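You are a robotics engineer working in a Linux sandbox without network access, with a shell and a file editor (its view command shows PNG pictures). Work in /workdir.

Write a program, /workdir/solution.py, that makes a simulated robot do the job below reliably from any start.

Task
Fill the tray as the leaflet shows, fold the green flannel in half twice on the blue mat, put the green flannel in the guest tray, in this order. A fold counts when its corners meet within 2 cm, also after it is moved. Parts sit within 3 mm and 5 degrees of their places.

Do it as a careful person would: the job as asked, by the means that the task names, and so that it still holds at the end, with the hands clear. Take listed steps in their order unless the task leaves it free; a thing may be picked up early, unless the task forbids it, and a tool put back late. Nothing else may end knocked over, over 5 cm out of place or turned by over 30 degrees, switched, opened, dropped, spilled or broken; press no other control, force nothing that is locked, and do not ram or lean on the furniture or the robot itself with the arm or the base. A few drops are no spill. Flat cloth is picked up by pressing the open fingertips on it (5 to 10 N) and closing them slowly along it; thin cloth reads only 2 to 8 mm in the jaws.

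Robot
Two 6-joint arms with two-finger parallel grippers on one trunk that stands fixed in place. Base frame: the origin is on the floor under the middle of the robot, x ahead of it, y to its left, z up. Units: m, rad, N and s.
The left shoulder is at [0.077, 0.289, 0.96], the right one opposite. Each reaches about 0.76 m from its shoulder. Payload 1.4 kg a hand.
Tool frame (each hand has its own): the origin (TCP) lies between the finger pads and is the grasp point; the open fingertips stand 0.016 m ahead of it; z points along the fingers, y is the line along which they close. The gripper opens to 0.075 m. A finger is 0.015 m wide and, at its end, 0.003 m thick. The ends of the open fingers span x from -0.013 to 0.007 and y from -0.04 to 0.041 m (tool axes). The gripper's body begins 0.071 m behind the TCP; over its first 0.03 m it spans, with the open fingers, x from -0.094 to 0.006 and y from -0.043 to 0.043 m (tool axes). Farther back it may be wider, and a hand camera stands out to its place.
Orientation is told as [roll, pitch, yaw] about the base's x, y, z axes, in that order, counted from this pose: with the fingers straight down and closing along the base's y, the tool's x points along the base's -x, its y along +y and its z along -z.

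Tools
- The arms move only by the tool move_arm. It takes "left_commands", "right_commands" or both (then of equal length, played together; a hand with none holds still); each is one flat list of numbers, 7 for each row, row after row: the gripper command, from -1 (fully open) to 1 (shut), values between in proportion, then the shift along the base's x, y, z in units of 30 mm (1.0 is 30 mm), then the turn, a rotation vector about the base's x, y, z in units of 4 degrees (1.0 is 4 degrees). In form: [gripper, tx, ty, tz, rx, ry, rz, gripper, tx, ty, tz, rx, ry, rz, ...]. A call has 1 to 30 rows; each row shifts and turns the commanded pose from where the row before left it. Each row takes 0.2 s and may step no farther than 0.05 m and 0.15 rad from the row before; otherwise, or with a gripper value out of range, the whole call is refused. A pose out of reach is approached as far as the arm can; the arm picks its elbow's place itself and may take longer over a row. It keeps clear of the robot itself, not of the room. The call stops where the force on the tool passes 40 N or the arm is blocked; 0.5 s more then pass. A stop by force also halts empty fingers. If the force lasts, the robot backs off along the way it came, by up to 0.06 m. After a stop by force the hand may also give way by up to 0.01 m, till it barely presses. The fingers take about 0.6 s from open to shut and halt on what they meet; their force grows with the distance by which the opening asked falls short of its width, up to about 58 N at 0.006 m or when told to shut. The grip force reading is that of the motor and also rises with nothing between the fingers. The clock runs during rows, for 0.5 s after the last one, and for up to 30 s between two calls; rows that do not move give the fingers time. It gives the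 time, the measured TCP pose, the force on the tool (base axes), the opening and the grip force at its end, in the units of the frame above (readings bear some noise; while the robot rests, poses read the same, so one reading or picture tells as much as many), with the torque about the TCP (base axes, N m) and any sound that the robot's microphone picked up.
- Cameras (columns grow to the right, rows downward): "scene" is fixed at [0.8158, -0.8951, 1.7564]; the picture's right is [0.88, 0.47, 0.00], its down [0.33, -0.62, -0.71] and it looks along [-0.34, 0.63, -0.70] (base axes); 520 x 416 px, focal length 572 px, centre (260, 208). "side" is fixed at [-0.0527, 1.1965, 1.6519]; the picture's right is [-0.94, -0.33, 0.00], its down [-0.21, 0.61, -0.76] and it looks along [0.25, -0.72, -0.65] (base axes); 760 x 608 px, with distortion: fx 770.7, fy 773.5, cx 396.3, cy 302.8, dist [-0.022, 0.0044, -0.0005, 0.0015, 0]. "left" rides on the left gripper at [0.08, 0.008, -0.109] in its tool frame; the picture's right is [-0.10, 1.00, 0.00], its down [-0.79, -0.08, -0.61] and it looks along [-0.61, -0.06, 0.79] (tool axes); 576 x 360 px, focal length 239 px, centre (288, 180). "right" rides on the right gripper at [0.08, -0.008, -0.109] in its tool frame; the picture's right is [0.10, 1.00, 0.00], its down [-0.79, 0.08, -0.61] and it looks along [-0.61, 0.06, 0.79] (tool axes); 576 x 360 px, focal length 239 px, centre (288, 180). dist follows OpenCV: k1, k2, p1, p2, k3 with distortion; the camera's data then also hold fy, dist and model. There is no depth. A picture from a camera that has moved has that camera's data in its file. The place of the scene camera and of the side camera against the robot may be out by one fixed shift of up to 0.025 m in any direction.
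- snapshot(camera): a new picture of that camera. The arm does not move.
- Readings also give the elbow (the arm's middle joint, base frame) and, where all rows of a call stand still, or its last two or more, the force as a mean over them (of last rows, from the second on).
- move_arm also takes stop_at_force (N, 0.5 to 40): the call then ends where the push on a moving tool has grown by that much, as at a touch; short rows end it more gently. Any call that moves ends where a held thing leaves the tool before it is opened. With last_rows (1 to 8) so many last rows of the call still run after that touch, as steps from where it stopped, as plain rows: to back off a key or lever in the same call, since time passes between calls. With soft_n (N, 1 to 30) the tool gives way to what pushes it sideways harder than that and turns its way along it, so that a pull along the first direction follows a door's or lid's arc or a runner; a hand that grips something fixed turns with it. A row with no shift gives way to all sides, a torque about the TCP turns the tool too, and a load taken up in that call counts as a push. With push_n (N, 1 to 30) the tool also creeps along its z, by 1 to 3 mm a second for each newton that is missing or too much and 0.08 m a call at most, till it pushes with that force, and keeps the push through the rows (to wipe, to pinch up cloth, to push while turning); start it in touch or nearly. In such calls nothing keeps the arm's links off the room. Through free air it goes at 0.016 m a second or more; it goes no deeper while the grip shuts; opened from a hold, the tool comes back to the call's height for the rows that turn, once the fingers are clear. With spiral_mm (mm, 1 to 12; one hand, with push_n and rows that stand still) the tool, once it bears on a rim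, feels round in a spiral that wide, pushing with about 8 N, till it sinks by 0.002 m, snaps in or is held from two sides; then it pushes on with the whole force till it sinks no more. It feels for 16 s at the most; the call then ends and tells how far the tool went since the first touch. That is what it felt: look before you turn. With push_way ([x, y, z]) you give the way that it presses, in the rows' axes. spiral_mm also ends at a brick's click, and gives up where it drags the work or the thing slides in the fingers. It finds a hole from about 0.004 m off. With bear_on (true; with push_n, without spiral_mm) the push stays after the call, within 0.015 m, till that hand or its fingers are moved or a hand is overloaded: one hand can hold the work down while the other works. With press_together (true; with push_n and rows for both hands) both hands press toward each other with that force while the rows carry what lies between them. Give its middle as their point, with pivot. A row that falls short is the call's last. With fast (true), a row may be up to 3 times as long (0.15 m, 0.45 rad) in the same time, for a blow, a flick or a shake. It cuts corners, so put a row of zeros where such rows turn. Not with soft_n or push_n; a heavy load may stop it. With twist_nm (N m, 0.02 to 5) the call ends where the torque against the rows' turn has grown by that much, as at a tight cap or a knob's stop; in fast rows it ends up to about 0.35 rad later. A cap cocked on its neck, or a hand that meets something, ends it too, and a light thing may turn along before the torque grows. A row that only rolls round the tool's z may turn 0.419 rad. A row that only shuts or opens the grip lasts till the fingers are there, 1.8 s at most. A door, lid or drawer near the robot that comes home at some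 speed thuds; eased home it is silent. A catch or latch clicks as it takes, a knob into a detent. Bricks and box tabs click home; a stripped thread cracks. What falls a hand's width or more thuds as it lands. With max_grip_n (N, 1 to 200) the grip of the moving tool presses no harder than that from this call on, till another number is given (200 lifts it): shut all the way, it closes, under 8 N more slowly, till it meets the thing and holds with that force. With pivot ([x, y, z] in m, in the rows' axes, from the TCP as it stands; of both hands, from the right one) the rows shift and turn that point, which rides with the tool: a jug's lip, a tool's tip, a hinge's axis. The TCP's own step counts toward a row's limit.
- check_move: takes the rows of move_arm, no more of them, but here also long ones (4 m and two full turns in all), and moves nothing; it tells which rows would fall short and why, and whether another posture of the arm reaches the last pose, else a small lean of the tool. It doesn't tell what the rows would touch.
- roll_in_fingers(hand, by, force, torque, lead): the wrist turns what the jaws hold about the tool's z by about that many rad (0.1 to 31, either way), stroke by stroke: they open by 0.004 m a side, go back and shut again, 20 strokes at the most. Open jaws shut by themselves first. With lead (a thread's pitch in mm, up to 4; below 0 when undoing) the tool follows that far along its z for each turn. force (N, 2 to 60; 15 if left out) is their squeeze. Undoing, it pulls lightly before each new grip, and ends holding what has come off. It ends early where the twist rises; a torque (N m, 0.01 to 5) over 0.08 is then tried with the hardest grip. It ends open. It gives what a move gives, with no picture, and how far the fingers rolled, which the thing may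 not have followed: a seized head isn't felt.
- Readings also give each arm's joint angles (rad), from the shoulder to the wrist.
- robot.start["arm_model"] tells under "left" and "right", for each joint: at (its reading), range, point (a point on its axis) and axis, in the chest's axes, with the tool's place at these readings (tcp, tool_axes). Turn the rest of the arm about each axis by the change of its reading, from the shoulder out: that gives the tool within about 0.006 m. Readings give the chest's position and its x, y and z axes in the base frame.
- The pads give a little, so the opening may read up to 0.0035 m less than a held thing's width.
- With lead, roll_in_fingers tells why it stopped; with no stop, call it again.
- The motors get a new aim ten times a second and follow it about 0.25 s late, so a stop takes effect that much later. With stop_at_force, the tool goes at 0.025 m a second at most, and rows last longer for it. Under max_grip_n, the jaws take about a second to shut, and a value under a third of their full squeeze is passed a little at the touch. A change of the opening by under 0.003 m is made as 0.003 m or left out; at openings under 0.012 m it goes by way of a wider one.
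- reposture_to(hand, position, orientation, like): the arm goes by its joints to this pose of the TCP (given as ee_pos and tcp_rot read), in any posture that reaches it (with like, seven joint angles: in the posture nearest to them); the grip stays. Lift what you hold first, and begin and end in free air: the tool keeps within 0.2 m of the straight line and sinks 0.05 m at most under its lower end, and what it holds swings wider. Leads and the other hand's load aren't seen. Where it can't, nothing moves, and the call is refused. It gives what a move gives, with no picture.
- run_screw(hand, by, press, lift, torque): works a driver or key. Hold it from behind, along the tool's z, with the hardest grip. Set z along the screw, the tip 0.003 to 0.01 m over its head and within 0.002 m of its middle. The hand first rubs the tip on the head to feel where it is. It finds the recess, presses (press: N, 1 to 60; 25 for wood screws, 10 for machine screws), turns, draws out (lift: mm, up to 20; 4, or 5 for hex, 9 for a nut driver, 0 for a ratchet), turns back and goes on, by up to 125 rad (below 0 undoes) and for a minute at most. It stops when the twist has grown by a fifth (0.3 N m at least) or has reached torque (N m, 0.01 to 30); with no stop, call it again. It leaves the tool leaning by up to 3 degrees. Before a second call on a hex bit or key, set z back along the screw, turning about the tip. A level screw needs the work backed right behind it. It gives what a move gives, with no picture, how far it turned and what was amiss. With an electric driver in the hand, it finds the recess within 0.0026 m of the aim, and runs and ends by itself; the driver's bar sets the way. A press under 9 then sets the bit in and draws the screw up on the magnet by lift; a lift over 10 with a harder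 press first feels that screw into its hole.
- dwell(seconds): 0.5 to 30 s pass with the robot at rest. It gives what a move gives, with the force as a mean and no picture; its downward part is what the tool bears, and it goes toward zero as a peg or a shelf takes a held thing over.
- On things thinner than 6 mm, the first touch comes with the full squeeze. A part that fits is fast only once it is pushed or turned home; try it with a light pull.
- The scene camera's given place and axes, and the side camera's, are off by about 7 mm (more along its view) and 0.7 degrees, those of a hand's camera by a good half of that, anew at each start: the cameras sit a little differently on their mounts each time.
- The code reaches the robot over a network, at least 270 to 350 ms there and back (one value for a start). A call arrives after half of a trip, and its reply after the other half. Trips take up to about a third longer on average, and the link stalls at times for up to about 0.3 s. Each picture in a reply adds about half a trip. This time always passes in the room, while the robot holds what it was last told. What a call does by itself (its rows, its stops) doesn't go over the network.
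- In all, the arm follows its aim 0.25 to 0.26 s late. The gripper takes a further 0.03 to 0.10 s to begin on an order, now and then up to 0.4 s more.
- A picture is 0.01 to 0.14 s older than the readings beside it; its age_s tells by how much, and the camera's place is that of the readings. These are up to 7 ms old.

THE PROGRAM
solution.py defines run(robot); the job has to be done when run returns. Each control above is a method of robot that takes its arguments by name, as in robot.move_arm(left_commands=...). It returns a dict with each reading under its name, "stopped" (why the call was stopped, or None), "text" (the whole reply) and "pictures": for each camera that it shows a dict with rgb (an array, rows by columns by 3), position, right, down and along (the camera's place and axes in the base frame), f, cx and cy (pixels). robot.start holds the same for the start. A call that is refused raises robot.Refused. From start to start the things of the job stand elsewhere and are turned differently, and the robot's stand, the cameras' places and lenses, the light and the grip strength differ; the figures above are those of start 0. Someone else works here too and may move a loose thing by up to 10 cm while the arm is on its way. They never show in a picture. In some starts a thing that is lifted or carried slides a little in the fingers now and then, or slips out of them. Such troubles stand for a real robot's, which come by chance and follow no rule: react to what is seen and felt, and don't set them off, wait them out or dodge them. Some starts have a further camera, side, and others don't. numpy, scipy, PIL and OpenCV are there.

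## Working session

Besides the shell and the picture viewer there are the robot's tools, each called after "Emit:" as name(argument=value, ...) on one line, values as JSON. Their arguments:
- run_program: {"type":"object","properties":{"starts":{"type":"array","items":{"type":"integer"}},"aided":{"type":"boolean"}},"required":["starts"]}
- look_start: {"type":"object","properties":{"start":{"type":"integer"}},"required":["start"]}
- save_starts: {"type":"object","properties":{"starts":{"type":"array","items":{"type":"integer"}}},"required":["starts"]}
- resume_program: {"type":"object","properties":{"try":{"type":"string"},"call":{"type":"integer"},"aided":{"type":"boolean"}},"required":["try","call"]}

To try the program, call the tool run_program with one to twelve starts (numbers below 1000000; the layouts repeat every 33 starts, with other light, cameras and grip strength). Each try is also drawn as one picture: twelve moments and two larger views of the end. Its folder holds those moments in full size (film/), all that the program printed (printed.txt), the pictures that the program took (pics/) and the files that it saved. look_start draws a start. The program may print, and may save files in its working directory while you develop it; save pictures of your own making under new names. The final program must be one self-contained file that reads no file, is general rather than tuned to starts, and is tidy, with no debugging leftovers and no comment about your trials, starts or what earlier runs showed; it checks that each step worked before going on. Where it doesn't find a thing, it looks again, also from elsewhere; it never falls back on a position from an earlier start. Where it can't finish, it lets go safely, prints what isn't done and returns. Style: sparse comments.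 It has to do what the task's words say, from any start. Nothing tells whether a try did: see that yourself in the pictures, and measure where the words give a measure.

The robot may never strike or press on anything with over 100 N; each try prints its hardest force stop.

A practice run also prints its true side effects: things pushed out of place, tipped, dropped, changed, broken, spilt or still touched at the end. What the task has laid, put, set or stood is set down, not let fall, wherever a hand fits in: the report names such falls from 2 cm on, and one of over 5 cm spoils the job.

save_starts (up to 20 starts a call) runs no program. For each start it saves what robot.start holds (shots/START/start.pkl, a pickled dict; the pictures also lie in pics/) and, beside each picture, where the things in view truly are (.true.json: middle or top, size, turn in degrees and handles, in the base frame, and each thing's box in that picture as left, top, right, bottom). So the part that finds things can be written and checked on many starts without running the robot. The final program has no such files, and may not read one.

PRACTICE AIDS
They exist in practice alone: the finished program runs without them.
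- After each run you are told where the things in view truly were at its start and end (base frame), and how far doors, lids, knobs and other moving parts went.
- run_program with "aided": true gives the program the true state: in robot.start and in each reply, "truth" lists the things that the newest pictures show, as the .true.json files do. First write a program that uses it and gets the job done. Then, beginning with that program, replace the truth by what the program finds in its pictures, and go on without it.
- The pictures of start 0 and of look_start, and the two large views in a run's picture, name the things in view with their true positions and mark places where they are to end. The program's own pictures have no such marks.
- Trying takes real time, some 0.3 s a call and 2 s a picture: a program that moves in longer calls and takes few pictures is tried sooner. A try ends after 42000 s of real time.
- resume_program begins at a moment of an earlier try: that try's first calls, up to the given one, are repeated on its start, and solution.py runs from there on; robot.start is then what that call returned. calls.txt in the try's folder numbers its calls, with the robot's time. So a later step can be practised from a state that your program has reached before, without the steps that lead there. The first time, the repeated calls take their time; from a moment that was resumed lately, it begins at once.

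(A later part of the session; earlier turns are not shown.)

```bash
cd /workdir && ls && wc -l src/*.py && cat mk.sh
```

```text
__pycache__
mk.sh
pics
runs
shots
solution.py
src
src_v1
start0
tools
v
   134 src/cam.py
   343 src/cloth.py
    64 src/dev.py
   240 src/kin.py
   145 src/outline.py
   360 src/rig.py
    30 src/setup.py
   279 src/world.py
    16 src/x1.py
    40 src/x2.py
   180 src/x3.py
    18 src/x3b.py
    42 src/x4.py
    25 src/x5.py
    21 src/x6.py
    24 src/x7.py
    45 src/x_base.py
    62 src/y0.py
    43 src/y1.py
    23 src/y2.py
    34 src/y3.py
    35 src/z0.py
    42 src/z1.py
    20 src/z2.py
    25 src/z3.py
  2290 total
#!/bin/bash
# usage: mk.sh part part ... (after the core)
cd /workdir; f=""; for n in kin cam world rig "$@"; do f="$f src/$n.py"; done; cat $f > solution.py; python3 -m py_compile solution.py && wc -l solution.py
```

```bash
cd /workdir && cat src/kin.py src/cam.py
```

```text
"""Fill the guest tray, then flatten the flannel, fold it twice and lay it in the tray."""
import copy
import functools
import itertools

import cv2
import numpy as np
from scipy import ndimage
from scipy.spatial.transform import Rotation as Rot

TABLE = 0.74
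UP = np.array([0.0, 0.0, 1.0])


class Trouble(Exception):
    pass


# ---------------------------------------------------------------- geometry

def rx(a):
    c, s = np.cos(a), np.sin(a)
    return np.array([[1, 0, 0], [0, c, -s], [0, s, c]])


def ry(a):
    c, s = np.cos(a), np.sin(a)
    return np.array([[c, 0, s], [0, 1, 0], [-s, 0, c]])


def rz(a):
    c, s = np.cos(a), np.sin(a)
    return np.array([[c, -s, 0], [s, c, 0], [0, 0, 1]])


def turn(vec):
    return cv2.Rodrigues(np.array(vec, float))[0]


def turn_vec(R):
    return Rot.from_matrix(R).as_rotvec()


def wrap(a, period=2 * np.pi):
    return (a + period / 2) % period - period / 2


def norm(v):
    return np.linalg.norm(v, axis=-1)


def unit(v):
    return v / (norm(v)[..., None] + 1e-12)


def cross(a, b):
    return a[..., [1, 2, 0]] * b[..., [2, 0, 1]] - a[..., [2, 0, 1]] * b[..., [1, 2, 0]]


def bearing(v):
    return np.arctan2(v[1], v[0])


def at(xy, z):
    return np.array([xy[0], xy[1], z])


def compose(a, b):
    return a[0] + a[1] @ b[0], a[1] @ b[1]


def invert(a):
    return -a[1].T @ a[0], a[1].T


def carry(pose, points):
    return np.asarray(points) @ pose[1].T + pose[0]


def nudged(pose, twist):
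    return pose[0] + twist[:3], turn(twist[3:6]) @ pose[1]


def shifted(pose, shift):
    return pose[0] + shift, pose[1]


def gap(a, b):
    return np.r_[a[0] - b[0], turn_vec(a[1] @ b[1].T)]


def between(a, b, share):
    return nudged(a, gap(b, a) * share)


def flat_pose(xy_yaw, z=TABLE):
    return at(xy_yaw, z), rz(xy_yaw[2])


# ---------------------------------------------------------------- arms

DOWN = np.diag([-1.0, 1.0, -1.0])
SIDE = {'left': 1.0, 'right': -1.0}
Q_LOW = np.array([-2.583, -1.536, 0.035, -1.536, 0.035, -2.059])
Q_HIGH = np.array([3.019, 2.059, 3.054, 1.536, 3.107, 2.059])
UPPER, FORE, FORE_BEND, WRIST = 0.264, np.hypot(0.245, 0.06), np.arctan2(0.06, 0.245), 0.074
TCP_FROM_WRIST = np.array([0.044, 0.0, 0.1663])
LINK_MASS = np.array([1.5, 1.0, 0.47, 0.4, 0.6])
JOINT_STIFFNESS = np.array([130.0, 78.0, 135.0, 24.0, 50.0, 20.0])
JAW = 0.075
TIP = 0.016


def tool_rot(heading, lean, spin=0.0):
    """Fingers down, leaning forward along the heading, then spun about their own line."""
    return rz(heading) @ ry(-lean) @ rz(spin) @ DOWN


def tip_of(pose):
    return pose[0] + TIP * pose[1][:, 2]


def tip_pose(tip, R):
    return np.asarray(tip, float) - TIP * R[:, 2], R


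def arm_base(hand):
    return np.array([0.06, 0.3 * SIDE[hand], 0.96])


def chain(hand, q):
    s = -SIDE[hand]
    R1 = rz(s * q[0])
    shoulder = arm_base(hand) + 0.02 * R1[:, 0]
    elbow = shoulder + UPPER * (R1 @ ry(q[1]))[:, 2]
    wrist = elbow + FORE * (R1 @ ry(q[1] + q[2] - FORE_BEND))[:, 2]
    R4 = R1 @ ry(q[1] + q[2] + q[3] - np.pi)
    centre = wrist - WRIST * R4[:, 2]
    R5 = R4 @ rx(-s * (q[4] - np.pi / 2))
    R = R5 @ rz(-s * q[5]) @ DOWN
    points = np.array([arm_base(hand), shoulder, elbow, wrist, centre, centre])
    axes = np.array([s * UP, R1[:, 1], R1[:, 1], R1[:, 1], -s * R4[:, 0], -s * R5[:, 2]])
    return (centre + R @ TCP_FROM_WRIST, R), points, axes


def fk(hand, q):
    return chain(hand, q)[0]


def ik(hand, pose):
    p, R = pose
    s = -SIDE[hand]
    c = p - R @ TCP_FROM_WRIST - arm_base(hand)
    yaw = bearing(c)
    M = rz(-yaw) @ R @ DOWN
    side = -np.arcsin(min(1.0, max(-1.0, M[1, 2])))
    pitch = np.arctan2(M[0, 2], M[2, 2])
    spin = np.arctan2(M[1, 0], M[1, 1])
    r = np.hypot(c[0], c[1]) - 0.02 + WRIST * np.sin(pitch)
    z = c[2] + WRIST * np.cos(pitch)
    bend = (r * r + z * z - UPPER ** 2 - FORE ** 2) / (2 * UPPER * FORE)
    if abs(bend) > 1:
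        return None
    bend = np.arccos(bend)
    lift = np.arctan2(r, z) - np.arctan2(FORE * np.sin(bend), UPPER + FORE * np.cos(bend))
    elbow = bend + FORE_BEND
    return np.array([s * yaw, lift, elbow, wrap(pitch + np.pi - lift - elbow), np.pi / 2 - s * side, -s * spin])


def slack(q):
    """How far the joints are from their ends and from the stretched elbow."""
    if q is None:
        return -1.0
    return min((q - Q_LOW).min(), (Q_HIGH - q).min(), (q[2] - FORE_BEND - 0.2) / 2)


def gravity_torques(tool, points, axes):
    R = tool[1]
    centres = np.vstack([(points[1:4] + points[2:5]) / 2, points[4] + 0.02 * R[:, 2], points[4] + R @ [0.01, 0, 0.08]])
    arms = centres[None] - points[:, None]
    torques = 9.8 * LINK_MASS * (arms[..., 0] * axes[:, None, 1] - arms[..., 1] * axes[:, None, 0])
    return np.triu(torques, -1).sum(1)


# An arm's errors: joint zeros, sag per N m, play, then the twists of its foot and of its tool.
FLAW_MEAN = np.r_[np.radians([0, 0, 0, 0, 0, 0, 0, 0.04, 0.04, 0.38, 1.2, 0, -0.11, 0, 0, 0, -0.06, 0]),
                  0.008, 0, 0, np.radians([0, -1.0, 0]), np.zeros(6)]
FLAW_SPREAD = np.r_[np.radians([0.7, 0.5, 0.5, 2.5, 2.5, 2.5, 0.01, 0.04, 0.06, 0.15, 0.5, 0.01, 0.06, 0.04, 0.05, 0.05, 0.05, 0.06]),
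                    0.012, 0.008, 0.004, np.radians([0.4, 0.7, 0.7]), np.full(3, 0.0012), np.radians([0.3, 0.3, 0.3])]
MOST_STRAIN = 0.165


def jacobian(tool, points, axes):
    return np.hstack([cross(axes, tool[0] - points), axes]).T


def strain(hand, flaws, q):
    """The joint turns that stand for the foot's twist, and their derivative by it."""
    tool, points, axes = chain(hand, q)
    foot = np.eye(6)
    foot[:3, 3:] = cross(np.eye(3), tool[0] - points[0]).T
    by_foot = np.linalg.solve(jacobian(tool, points, axes), foot)
    turns = by_foot @ flaws[18:24]
    k = np.abs(turns).argmax()
    if abs(turns[k]) <= MOST_STRAIN:
        return turns, by_foot
    share = MOST_STRAIN / abs(turns[k])
    return share * turns, share * (by_foot - np.outer(turns, by_foot[k]) / turns[k])


def flawed(hand, flaws, read, q, sense):
    """The tool's true pose for a read one, and its derivative by the flaws."""
    links = chain(hand, q)
    load = gravity_torques(*links)
    slipped = q + flaws[:6] + flaws[6:12] * load + flaws[12:18] * sense
    turns, by_foot = strain(hand, flaws, slipped)
    true = chain(hand, slipped + turns)
    p, R = compose(compose(true[0], compose(invert(links[0]), read)), (flaws[24:27], turn(flaws[27:30])))
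    joints = jacobian(*links)
    return (p, R), np.hstack([joints, joints * load, joints * sense, jacobian(*true) @ by_foot, np.kron(np.eye(2), R)])


def joints_for(hand, flaws, pose):
    """The joint readings that put the tool truly there, or None."""
    q = true = ik(hand, compose(pose, invert((flaws[24:27], turn(flaws[27:30])))))
    if q is None:
        return None
    for _ in range(3):
        q = true - strain(hand, flaws, q)[0]
    return q - flaws[:6] - flaws[6:12] * gravity_torques(*chain(hand, q))


# A finger's slices in the tool's frame: z, x of its far edge, thickness.
FINGER = np.array([[0.016, -0.007, 0.0035], [-0.011, -0.030, 0.008], [-0.025, -0.044, 0.014],
                   [-0.040, -0.066, 0.020], [-0.048, -0.095, 0.023], [-0.071, -0.095, 0.025]])
FINGER_NEAR = 0.006


def finger_corners(opening, side):
    return np.array([[[x, side * (opening / 2 + y), z] for x in (far, FINGER_NEAR) for y in (0, thick)] for z, far, thick in FINGER])


# ---------------------------------------------------------------- pictures

def sample(image, uv):
    flat = np.clip(uv, -9e3, 9e3).astype(np.float32).reshape(-1, 2)
    grid = np.resize(flat, (len(flat) // 1024 + 1, 1024, 2))
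    out = cv2.remap(image, grid, None, cv2.INTER_LINEAR, borderMode=cv2.BORDER_REPLICATE)
    return out.reshape(-1, *image.shape[2:])[:len(flat)].reshape(uv.shape[:-1] + image.shape[2:])


def slopes(image, blur):
    soft = cv2.GaussianBlur(image, (0, 0), blur)
    return np.dstack([cv2.Sobel(soft, -1, 1, 0), cv2.Sobel(soft, -1, 0, 1)]) / 8


def across(image, uv, normals, reach):
    """Profiles of an image across edge points, in quarter pixels, and their offsets."""
    offsets = np.arange(-reach - 1.5, reach + 1.51, 0.25)
    along = normals[:, ::-1] * [1, -1]
    line = uv[:, None] + offsets[:, None] * normals[:, None]
    return sum(sample(image, line + k * along[:, None]) for k in (-1, 0, 1)) / 3, offsets


def rises(profiles):
    return 4 * ndimage.gaussian_filter1d(profiles, 2.5, axis=1, order=1)


def peaks(strength, offsets):
    """Where along each profile the strength peaks, and how high; 0 if it does so at an end."""
    strength, offsets = strength[:, 5:-5], offsets[5:-5]
    best = strength.argmax(1)
    i = np.clip(best, 1, len(offsets) - 2)
    a, b, c = (strength[np.arange(len(i)), i + k] for k in (-1, 0, 1))
    return offsets[i] + 0.125 * np.clip((a - c) / np.minimum(a - 2 * b + c, -1e-9), -1, 1), b * (best == i)


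class View:
    def __init__(self, picture):
        self.rgb = np.ascontiguousarray(picture['rgb'], np.uint8)
        self.focal = np.array([picture['f'], picture.get('fy', picture['f'])], float)
        self.centre = np.array([picture['cx'], picture['cy']], float) - 0.5
        if np.any(picture.get('dist', 0)):
            K = np.vstack([np.c_[np.diag(self.focal), self.centre], UP])
            self.rgb = cv2.undistort(self.rgb, K, np.array(picture['dist'], float))
        axes = np.array([picture['right'], picture['down'], picture['along']]).T
        self.given = self.pose = np.array(picture['position'], float), Rot.from_matrix(axes).as_matrix()
        self.colour = self.rgb.astype(np.float32) + 4
        self.light = self.colour[..., 0] + self.colour[..., 1]
        self.blue = (self.colour[..., 2] - self.colour[..., 0]) / (1.5 * np.percentile(self.colour[::4, ::4], 75))
        self.free = np.ones(self.rgb.shape[:2], np.uint8)

    def lens(self):
        """A copy without the pixels."""
        bare = copy.copy(self)
        bare.rgb = bare.colour = bare.light = bare.blue = bare.free = bare.hues = None
        return bare

    def local(self, points, pose=None):
        p, R = pose or self.pose
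        return (np.asarray(points) - p) @ R

    def project(self, points, pose=None):
        c = self.local(points, pose)
        return c[..., :2] / np.maximum(c[..., 2:], 1e-3) * self.focal + self.centre

    def rays(self, uv):
        xy = (np.asarray(uv, float) - self.centre) / self.focal
        return np.concatenate([xy, np.ones_like(xy[..., :1])], -1) @ self.pose[1].T

    def on_plane(self, uv, z):
        d = self.rays(uv)
        return self.pose[0] + d * ((z - self.pose[0][2]) / np.minimum(d[..., 2:], -1e-6))

    def sees(self, uv, border=3):
        h, w = self.free.shape
        u, v = np.moveaxis(np.round(np.clip(uv, -9e3, 9e3)).astype(int), -1, 0)
        inside = (u >= border) & (u < w - border) & (v >= border) & (v < h - border)
        return inside & (self.free[np.clip(v, 0, h - 1), np.clip(u, 0, w - 1)] > 0)

    def normals(self, points, tangents, pose=None):
        t = unit(self.project(points + 1e-4 * tangents, pose) - self.project(points, pose))
        return t[:, ::-1] * [-1, 1]

    def pull(self, points, normals, pose=None):
        """How far points move along their picture normals per metre that they move in the room."""
        c = self.local(points, pose)
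        n = normals * self.focal / c[:, 2:]
        return np.c_[n, -(n * c[:, :2]).sum(1) / c[:, 2]] @ (pose or self.pose)[1].T

    def hull(self, points, pose=None, grow=0):
        mask = np.zeros_like(self.free)
        corners = cv2.convexHull(np.round(np.clip(self.project(points, pose), -3e3, 3e3) * 8).astype(np.int32))
        cv2.fillConvexPoly(mask, corners, 1, shift=3)
        if grow:
            cv2.polylines(mask, [corners], True, 1, 2 * grow, shift=3)
        return mask > 0

    def mask_gripper(self, mount, opening):
        for side in (-1, 1):
            slices = finger_corners(opening, side)
            for pair in zip(slices, slices[1:]):
                self.free[self.hull(np.vstack(pair), mount, 2)] = 0
        body = list(itertools.product((-0.095, 0.008), (-0.046, 0.046), (-0.058, -0.1)))
        self.free[self.hull(body, mount, 2)] = 0


# Edges of the open fingers as their camera sees them, in mm in the tool's frame.
FINGER_EDGES = np.array([
    [5.1, -39.8, 15.8, 5.1, -44.5, -10.8], [5.3, -44.2, -10.9, 5.6, -59.4, -47.8], [-6.5, -37.2, 15.4, 2.3, -37.5, 16.2],
    [-44.7, -38.8, -27.8, -4.9, -36.7, 16.7], [5.5, 38.6, 15.9, -3.7, 38.1, 14.7], [-5.2, 37.6, 15.8, -52.6, 40.5, -37.2],
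    [5.1, 45.7, -11.1, 5.0, 41.0, 15.7], [5.5, 62.8, -53.2, 5.3, 45.4, -11.2], [5.2, -38.4, 15.1, 7.1, -40.3, 14.1],
    [5.8, 41.1, 15.3, 4.3, 38.4, 15.7], [11.9, -56.3, -55.6, 3.6, -61.8, -67.6], [7.7, 61.3, -60.0, 7.5, 61.1, -53.9]]) / 1000


def fit_mount(views, mount):
    """The camera's true pose in the tool's frame, from the outline of the open fingers."""
    view, image = views[0], np.mean([v.light for v in views], 0)
    spans = [(e[:3], e[3:], np.linspace(0.15, 0.85, max(3, int(norm(e[3:] - e[:3]) / 0.003)))) for e in FINGER_EDGES]
    points = np.vstack([a + shares[:, None] * (b - a) for a, b, shares in spans])
    normals = view.normals(points, np.vstack([np.tile(unit(b - a), (len(shares), 1)) for a, b, shares in spans]), mount)
    shifts = np.array(list(itertools.product(np.arange(-0.011, 0.0111, 0.001), repeat=3)))
    slope = sample(slopes(np.sqrt(image), 2), view.project(points[::2] - shifts[:, None], mount))
    twist = np.r_[shifts[np.clip((slope * normals[::2]).sum(-1), -0.15, 0.35).sum(1).argmax()], 0, 0, 0]
    prior = np.diag(0.2 / np.repeat([0.004, 0.004], 3) ** 2)
    for reach in (4, 4, 3, 3, 2, 2, 2):
        pose = nudged(mount, twist)
        profiles, offsets = across(image, view.project(points, pose), normals, reach)
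        miss, strength = peaks(rises(profiles), offsets)
        weight = (strength > 10) / (1 + (miss / (0.2 * reach)) ** 2)
        pull = view.pull(points, normals, pose)
        J = -np.c_[pull, cross(points - pose[0], pull)]
        twist = twist + np.linalg.solve(J.T * weight @ J + prior, J.T @ (weight * miss) - prior @ twist)
    return nudged(mount, twist)
```

```bash
cd /workdir && cat src/world.py src/setup.py
```

```text
# ---------------------------------------------------------------- tray and mat

TRAY_HALF, TRAY_HIGH = np.array([0.165, 0.108]), 0.028
BAY, BAY_HALF, BAY_FLOOR = np.array([-0.057, 0.0]), 0.1, 0.008
HOLES = [((0.139, 0.078), 0.016), ((0.139, 0.026), 0.016), ((0.139, -0.026), 0.016), ((0.139, -0.078), 0.013)]
POT_SEAT, DISH_SEAT = (0.081, -0.056), (0.081, 0.048)
POT_FLOOR, DISH_FLOOR, HOLE_FLOOR = 0.015, 0.021, 0.008
MAT_HALF = np.array([0.21, 0.28])
MAT_HUES = np.array([0.158, -0.174])
RIM, FOOT, HOLE, HEM = range(4)


def circle(centre, radius, count):
    a = np.arange(count) * 2 * np.pi / count
    normals = np.c_[np.cos(a), np.sin(a)]
    return np.array(centre) + radius * normals, normals


def oblong(centre, half, step, cut=0.004):
    points, normals = [], []
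    for n in np.array([(1.0, 0.0), (-1.0, 0.0), (0.0, 1.0), (0.0, -1.0)]):
        along = np.abs(n[::-1])
        length = along @ half - cut
        for t in np.linspace(-length, length, int(2 * length / step)):
            points.append(centre + n * half + t * along)
            normals.append(n)
    return np.array(points), np.array(normals)


def table_edges():
    """Rows of: point, the way its wall faces, kind, and the hole or seat that it belongs to."""
    rows = []

    def add(outline, facing, z, kind, seat=-1):
        points, normals = outline
        rows.append(np.c_[points, np.full(len(points), z), facing * normals, np.tile([0, kind, seat], (len(points), 1))])

    for k, (centre, radius) in enumerate(HOLES):
        add(circle(centre, radius - 0.00015, 24), -1, TRAY_HIGH, HOLE, k)
    for seat, outline, facing, floor in ((4, circle(POT_SEAT, 0.0249, 36), -1, POT_FLOOR),
                                         (5, oblong(DISH_SEAT, np.array([0.028, 0.04]), 0.004), -1, DISH_FLOOR),
                                         (-1, oblong(BAY, np.full(2, BAY_HALF), 0.006, 0.008), -1, BAY_FLOOR),
                                         (-1, oblong((0, 0), TRAY_HALF, 0.007), 1, 0.0)):
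        add(outline, facing, TRAY_HIGH, RIM, seat)
        add(outline, facing, floor, FOOT, seat)
    add(oblong((0, 0), MAT_HALF + 0.0001, 0.011), 1, 0.0003, HEM)
    return np.vstack(rows)


EDGES = table_edges()
EDGE_KIND, EDGE_SEAT = EDGES[:, 6].astype(int), EDGES[:, 7].astype(int)
ON_MAT = EDGE_KIND == HEM


def placed_edges(tray, mat, chosen=slice(None)):
    rows, on_mat = EDGES[chosen], ON_MAT[chosen, None]
    points = np.where(on_mat, carry(flat_pose(mat), rows[:, :3]), carry(flat_pose(tray), rows[:, :3]))
    return points, np.where(on_mat, rows[:, 3:6] @ rz(mat[2]).T, rows[:, 3:6] @ rz(tray[2]).T)


def scan_table(view, on_mat, centre, span):
    """Search a picture for the mat or the tray; gives x, y, yaw and how well it matched."""
    step, pad = 0.003, 130
    count = (np.array(span) / step).astype(int)
    xs, ys = (c + step * np.arange(-n - pad, n + pad + 1) for c, n in zip(centre, count))
    z = TABLE + (0 if on_mat else TRAY_HIGH)
    uv = view.project(np.stack(np.broadcast_arrays(xs[:, None], ys[None], z), -1))
    plan = sample(view.blue if on_mat else np.log(view.light), uv)
    slope = slopes(plan, 1.6 if on_mat else 1.0)[..., ::-1] * view.sees(uv, 6)[..., None]
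    slope /= np.maximum(norm(slope), 0.035 if on_mat else 0.08)[..., None]
    rows = EDGES[ON_MAT if on_mat else (EDGE_KIND == RIM) | (EDGE_KIND == HOLE)][::2]
    best = (-np.inf, None)
    for yaw in np.radians(np.arange(-20, 20.1, 2.5)):
        points, facing = rows[:, :3] @ rz(yaw).T, rows[:, 3:6] @ rz(yaw).T
        shown = (facing @ unit(view.pose[0] - at(centre, z)) > 0.15) | (rows[:, 6] >= HOLE)
        score = 0
        for (i, j), n in zip(np.round(points[shown, :2] / step).astype(int) + pad, facing[shown, :2].astype(np.float32)):
            window = slope[i:i + 2 * count[0] + 1, j:j + 2 * count[1] + 1]
            score = score - window[..., 0] * n[0] - window[..., 1] * n[1]
        i, j = np.unravel_index(score.argmax(), score.shape)
        best = max(best, (score[i, j] / shown.sum(), (xs[i + pad], ys[j + pad], yaw)))
    return np.array(best[1]), best[0]


def is_wood(rgb):
    r, g, b = np.moveaxis(rgb, -1, 0)
    return (r > 1.25 * b) & (g > 0.52 * r) & (g < 0.97 * r) & (g > 1.08 * b)


def expected_edges(view, pose, tray, mat, hidden):
    points, facing = placed_edges(tray, mat)
    uv = view.project(points, pose)
    shown = ((facing * unit(pose[0] - points)).sum(1) > 0.15) | (EDGE_KIND >= HOLE)
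    chosen = np.flatnonzero(shown & view.sees(uv, 4) & (view.local(points, pose)[:, 2] > 0.03) & ~hidden)
    normals = view.normals(points[chosen], cross(UP, facing[chosen]), pose)
    outward = ((view.project(points + 1e-4 * facing, pose) - uv)[chosen] * normals).sum(1) > 0
    return chosen, uv[chosen], normals * np.where(outward == (EDGE_KIND[chosen] == FOOT), 1, -1)[:, None]


def find_edges(view, chosen, uv, normals, reach):
    hem = ON_MAT[chosen]
    light, offsets = across(view.light, uv, normals, reach)
    blue = across(view.blue, uv, normals, reach)[0]
    miss, strength = peaks(rises(np.where(hem[:, None], 1.5 * blue, light / light.mean(1, keepdims=True))), offsets)
    uv = uv + normals * miss[:, None]
    good = (strength > 0.08) & is_wood(sample(view.colour, uv + normals * np.where(hem, -2.5, 2.0)[:, None]))
    return chosen[good], uv[good], normals[good]


def edge_misfit(view, pose, tray, mat, found):
    """Misses in pixels, and their derivatives by the camera's twist, the tray's and the mat's place."""
    chosen, uv, normals = found
    points = placed_edges(tray, mat, chosen)[0]
    pull = view.pull(points, normals, pose)
    places = [np.c_[pull[:, :2], cross(points - at(place, 0), pull)[:, 2]] * (ON_MAT[chosen, None] == is_mat)
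              for place, is_mat in ((tray, False), (mat, True))]
    return ((uv - view.project(points, pose)) * normals).sum(1), np.c_[-pull, -cross(points - pose[0], pull), *places]


def edge_weights(miss, scale):
    return 1 / (2.5 * scale) ** 2 / (1 + (miss / scale) ** 2) ** 2


def match_edges(view, pose, tray, mat, spread, hidden):
    """The likeliest twist of the camera and shifts of tray and mat, and the edges that bear it out."""
    chosen, uv, normals = expected_edges(view, pose, tray, mat, hidden)
    if len(chosen) < 25:
        return None
    info = np.linalg.inv(spread)
    J = edge_misfit(view, pose, tray, mat, (chosen, uv, normals))[1]
    doubt = np.sqrt(np.percentile((J @ spread * J).sum(1), 80))
    guesses, reaches = [np.zeros(12)], (4, 3, 2, 2)
    if doubt > 2:
        reaches = (9, 7, 5, 4, 3, 2, 2)
        guesses += likely_guesses(view, pose, tray, mat, spread, chosen, normals, min(doubt / 3, 5))
    best = None
    for x in guesses:
        for reach in reaches:
            seen = expected_edges(view, nudged(pose, x), tray + x[6:9], mat + x[9:], hidden)
            if len(seen[0]) < 15:
                break
            found = find_edges(view, *seen, reach)
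            for scale in (reach / 2, reach / 3, reach / 4):
                miss, J = edge_misfit(view, nudged(pose, x), tray + x[6:9], mat + x[9:], found)
                weight = edge_weights(miss, scale)
                x = x + np.linalg.solve(J.T * weight @ J + info, J.T @ (weight * miss) - info @ x)
        else:
            close = np.abs(miss) < 0.6
            merit = close.sum() - 0.2 * len(seen[0]) - x @ info @ x
            if best is None or merit > best[0]:
                best = merit, x, tuple(a[np.abs(miss) < 1.2] for a in found), seen[0], found[0][close]
    return best and best[1:]


def likely_guesses(view, pose, tray, mat, spread, chosen, normals, blur):
    keep = EDGE_KIND[chosen] != FOOT
    chosen, normals = chosen[keep][::2], normals[keep][::2]
    points = placed_edges(tray, mat, chosen)[0]
    slope = np.dstack([slopes(np.log(view.light), blur), slopes(1.5 * view.blue, blur)]) * view.free[..., None]
    rng = np.random.default_rng(0)
    xs = rng.multivariate_normal(np.zeros(12), 1.3 * spread, 4000)
    for narrowing in (0.3, 0.15, None):
        moves = np.where(ON_MAT[chosen, None], xs[:, None, 9:11], xs[:, None, 6:8])
        offsets = points + np.pad(moves, ((0, 0), (0, 0), (0, 1))) - (pose[0] + xs[:, None, :3])
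        c = offsets @ (Rot.from_rotvec(xs[:, 3:6]).as_matrix() @ pose[1])
        uv = c[..., :2] / np.maximum(c[..., 2:], 1e-3) * view.focal + view.centre
        g = sample(slope, uv)
        g = (np.where(ON_MAT[chosen, None], g[..., 2:], g[..., :2]) * normals).sum(-1)
        order = np.argsort(-(np.clip(g * blur, -0.05, 0.12) * view.sees(uv)).sum(1))
        if narrowing:
            xs = np.repeat(xs[order[:60]], 40, 0) + narrowing * rng.multivariate_normal(np.zeros(12), spread, 2400)
    picked = []
    for k in order[:400]:
        if len(picked) < 5 and all(norm(uv[k] - uv[j]).mean() > 5 for j in picked):
            picked.append(k)
    return list(xs[picked])


def met_enough(match, count, share):
    return len(match[3]) > max(count, share * len(match[2]))


class World:
    """The arms' flaws and the places of mat and tray, fitted to all hand pictures so far."""

    JITTER = np.diag(np.repeat([0.0005, 0.0012], 3) ** 2)
    ASTRAY = np.diag([0.006, 0.006, 0.006, 0.012, 0.012, 0.012, 0.004, 0.004, 0.02, 1e-5, 1e-5, 1e-5]) ** 2
    FLAWS = {'left': slice(0, 30), 'right': slice(30, 60)}

    def __init__(self, tray, mat):
        self.mean = np.r_[FLAW_MEAN, FLAW_MEAN, mat, tray]
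        self.x = self.mean.copy()
        places = np.kron(np.ones((2, 2)), np.diag([0.02, 0.02, 0.015]) ** 2) + np.diag([0.005, 0.005, 0.015] * 2) ** 2
        self.prior = np.zeros((66, 66))
        self.prior[:60, :60], self.prior[60:, 60:] = np.diag(np.tile(FLAW_SPREAD, 2) ** -2), np.linalg.inv(places)
        self.spread = np.linalg.inv(self.prior)
        self.sightings = []
        self.filled = set()

    @property
    def mat(self):
        return self.x[60:63]

    @property
    def tray(self):
        return self.x[-3:]

    def flaws(self, hand):
        return self.x[self.FLAWS[hand]]

    def tray_may_move(self, by, to=None):
        n = len(self.x)
        start = self.tray if to is None else to
        self.mean = np.r_[self.mean, self.mean[-3:] + start - self.tray]
        self.x = np.r_[self.x, start]
        self.prior = np.pad(self.prior, (0, 3))
        self.prior[n - 3:, n - 3:] += np.kron([[1, -1], [-1, 1]], np.diag(np.array([by, by, 4 * by]) ** -2.0))
        self.solve(1)

    def camera(self, view, tray_at):
        """A hand camera's pose as the fit has it, and the derivative of it, tray and mat by the state."""
        tool, by_flaws = flawed(view.hand, self.flaws(view.hand), *view.state)
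        pose = compose(tool, view.mount)
        by_flaws[:3] += cross(by_flaws[3:].T, pose[0] - tool[0]).T
        D = np.zeros((12, len(self.x)))
        D[:6, self.FLAWS[view.hand]] = by_flaws
        D[6:9, tray_at:tray_at + 3] = D[9:, 60:63] = np.eye(3)
        return pose, D

    def hidden(self):
        return np.isin(EDGE_SEAT, list(self.filled))

    def sight(self, view):
        """Place a hand's view by the edges in it and learn from it; tells the share of the tray's edges that were met."""
        view.pose, D = self.camera(view, len(self.x) - 3)
        known = D @ self.spread @ D.T
        match = match_edges(view, view.pose, self.tray, self.mat, known + np.pad(self.JITTER, (0, 6)), self.hidden())
        if match is None:
            return None
        if met_enough(match, 25, 0.33):
            self.learn(view, match, known + np.pad(self.JITTER, (0, 6)))
        elif len(match[2]) > 100:
            wider = match_edges(view, view.pose, self.tray, self.mat, known + self.ASTRAY, self.hidden())
            if wider and met_enough(wider, 60, 0.45):
                match = wider
                self.tray_may_move(0.004)
                self.learn(view, match, known + self.ASTRAY)
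        on_tray, met = ((~ON_MAT[edges]).sum() for edges in match[2:])
        return met / on_tray if on_tray > 60 else None

    def learn(self, view, match, spread):
        tray_at, x = len(self.x) - 3, match[0]
        self.x = self.x + self.spread @ self.camera(view, tray_at)[1].T @ np.linalg.solve(spread, x)
        own = gap(nudged(view.pose, x), self.camera(view, tray_at)[0])
        self.sightings.append([view.lens(), match[1], tray_at, own])
        self.solve(4 if len(self.sightings) < 15 else 2)
        view.pose = nudged(self.camera(view, tray_at)[0], self.sightings[-1][3])

    def solve(self, rounds):
        steady = np.linalg.inv(self.JITTER)
        for _ in range(rounds):
            H, g, backs = self.prior.copy(), self.prior @ (self.mean - self.x), []
            for view, found, tray_at, own in self.sightings:
                pose, D = self.camera(view, tray_at)
                miss, J = edge_misfit(view, nudged(pose, own), self.x[tray_at:tray_at + 3], self.mat, found)
                weight = edge_weights(miss, 0.5)
                A, b = J.T * weight @ J, J.T @ (weight * miss)
                K = np.linalg.inv(A[:6, :6] + steady)
                alone = K @ (b[:6] - steady @ own)
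                H += D.T @ (A - A[:, :6] @ K @ A[:6]) @ D
                g += D.T @ (b - A[:, :6] @ alone)
                backs.append((alone, K @ A[:6] @ D))
            self.spread = np.linalg.inv(H)
            step = self.spread @ g
            self.x = self.x + step
            for sighting, (alone, follow) in zip(self.sightings, backs):
                sighting[3] = sighting[3] + alone - follow @ step


# ---------------------------------------------------------------- getting the bearings

def get_bearings(rig):
    """Find mat and tray, and learn from them where the hands and their cameras truly are."""
    for hand, arm in rig.arms.items():
        rig.swing(arm, [ik(hand, PARKED[hand])], opening=JAW)
    views = [rig.picture(camera) for camera in rig.cameras]
    scans = [(scan_table(v, False, (0.45, 0.0), (0.25, 0.3)), scan_table(v, True, (0.47, 0.35), (0.25, 0.4))) for v in views]
    (tray, _), (mat, _) = max(scans, key=lambda scan: scan[0][1] + scan[1][1])
    rig.world = World(tray, mat)
    for hand, arm in rig.arms.items():
        for k, (offset, distance, lean, spin, swerve) in enumerate((((0.0, 0.06), 0.36, 0.15, 0, 0), ((0.03, 0.0), 0.3, 0.2, 0.9, -0.3),
                                                                    ((0.0, 0.05), 0.3, 0.2, -0.9, 0.3), ((0.06, 0.0), 0.27, 0.55, 0, 0))):
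            for more in np.arange(0, 0.6, 0.1):
                pose = watching(hand, at(rig.world.tray[:2] + offset, TABLE + 0.02), distance, lean + more, spin, swerve)
                pose[0][2] = max(pose[0][2], 0.9)
                if arm.reaches(pose, 0.08):
                    break
            rig.swing(arm, [arm.joints_for(pose)], rest=1)
            view = rig.picture(hand)
            if k == 0:
                arm.mount = fit_mount([view, View(rig.robot.start['pictures'][hand])], arm.given_mount)
            rig.place_view(view)
        stretched = np.array([-SIDE[hand] * facing(hand, rig.world.tray) - 0.25, 0.95, 0.6, 1.43, np.pi / 2, 0.0])
        rig.swing(arm, [stretched], rest=1)
        rig.look(arm)
        rig.swing(arm, [ik(hand, PARKED[hand])])
    return views
```

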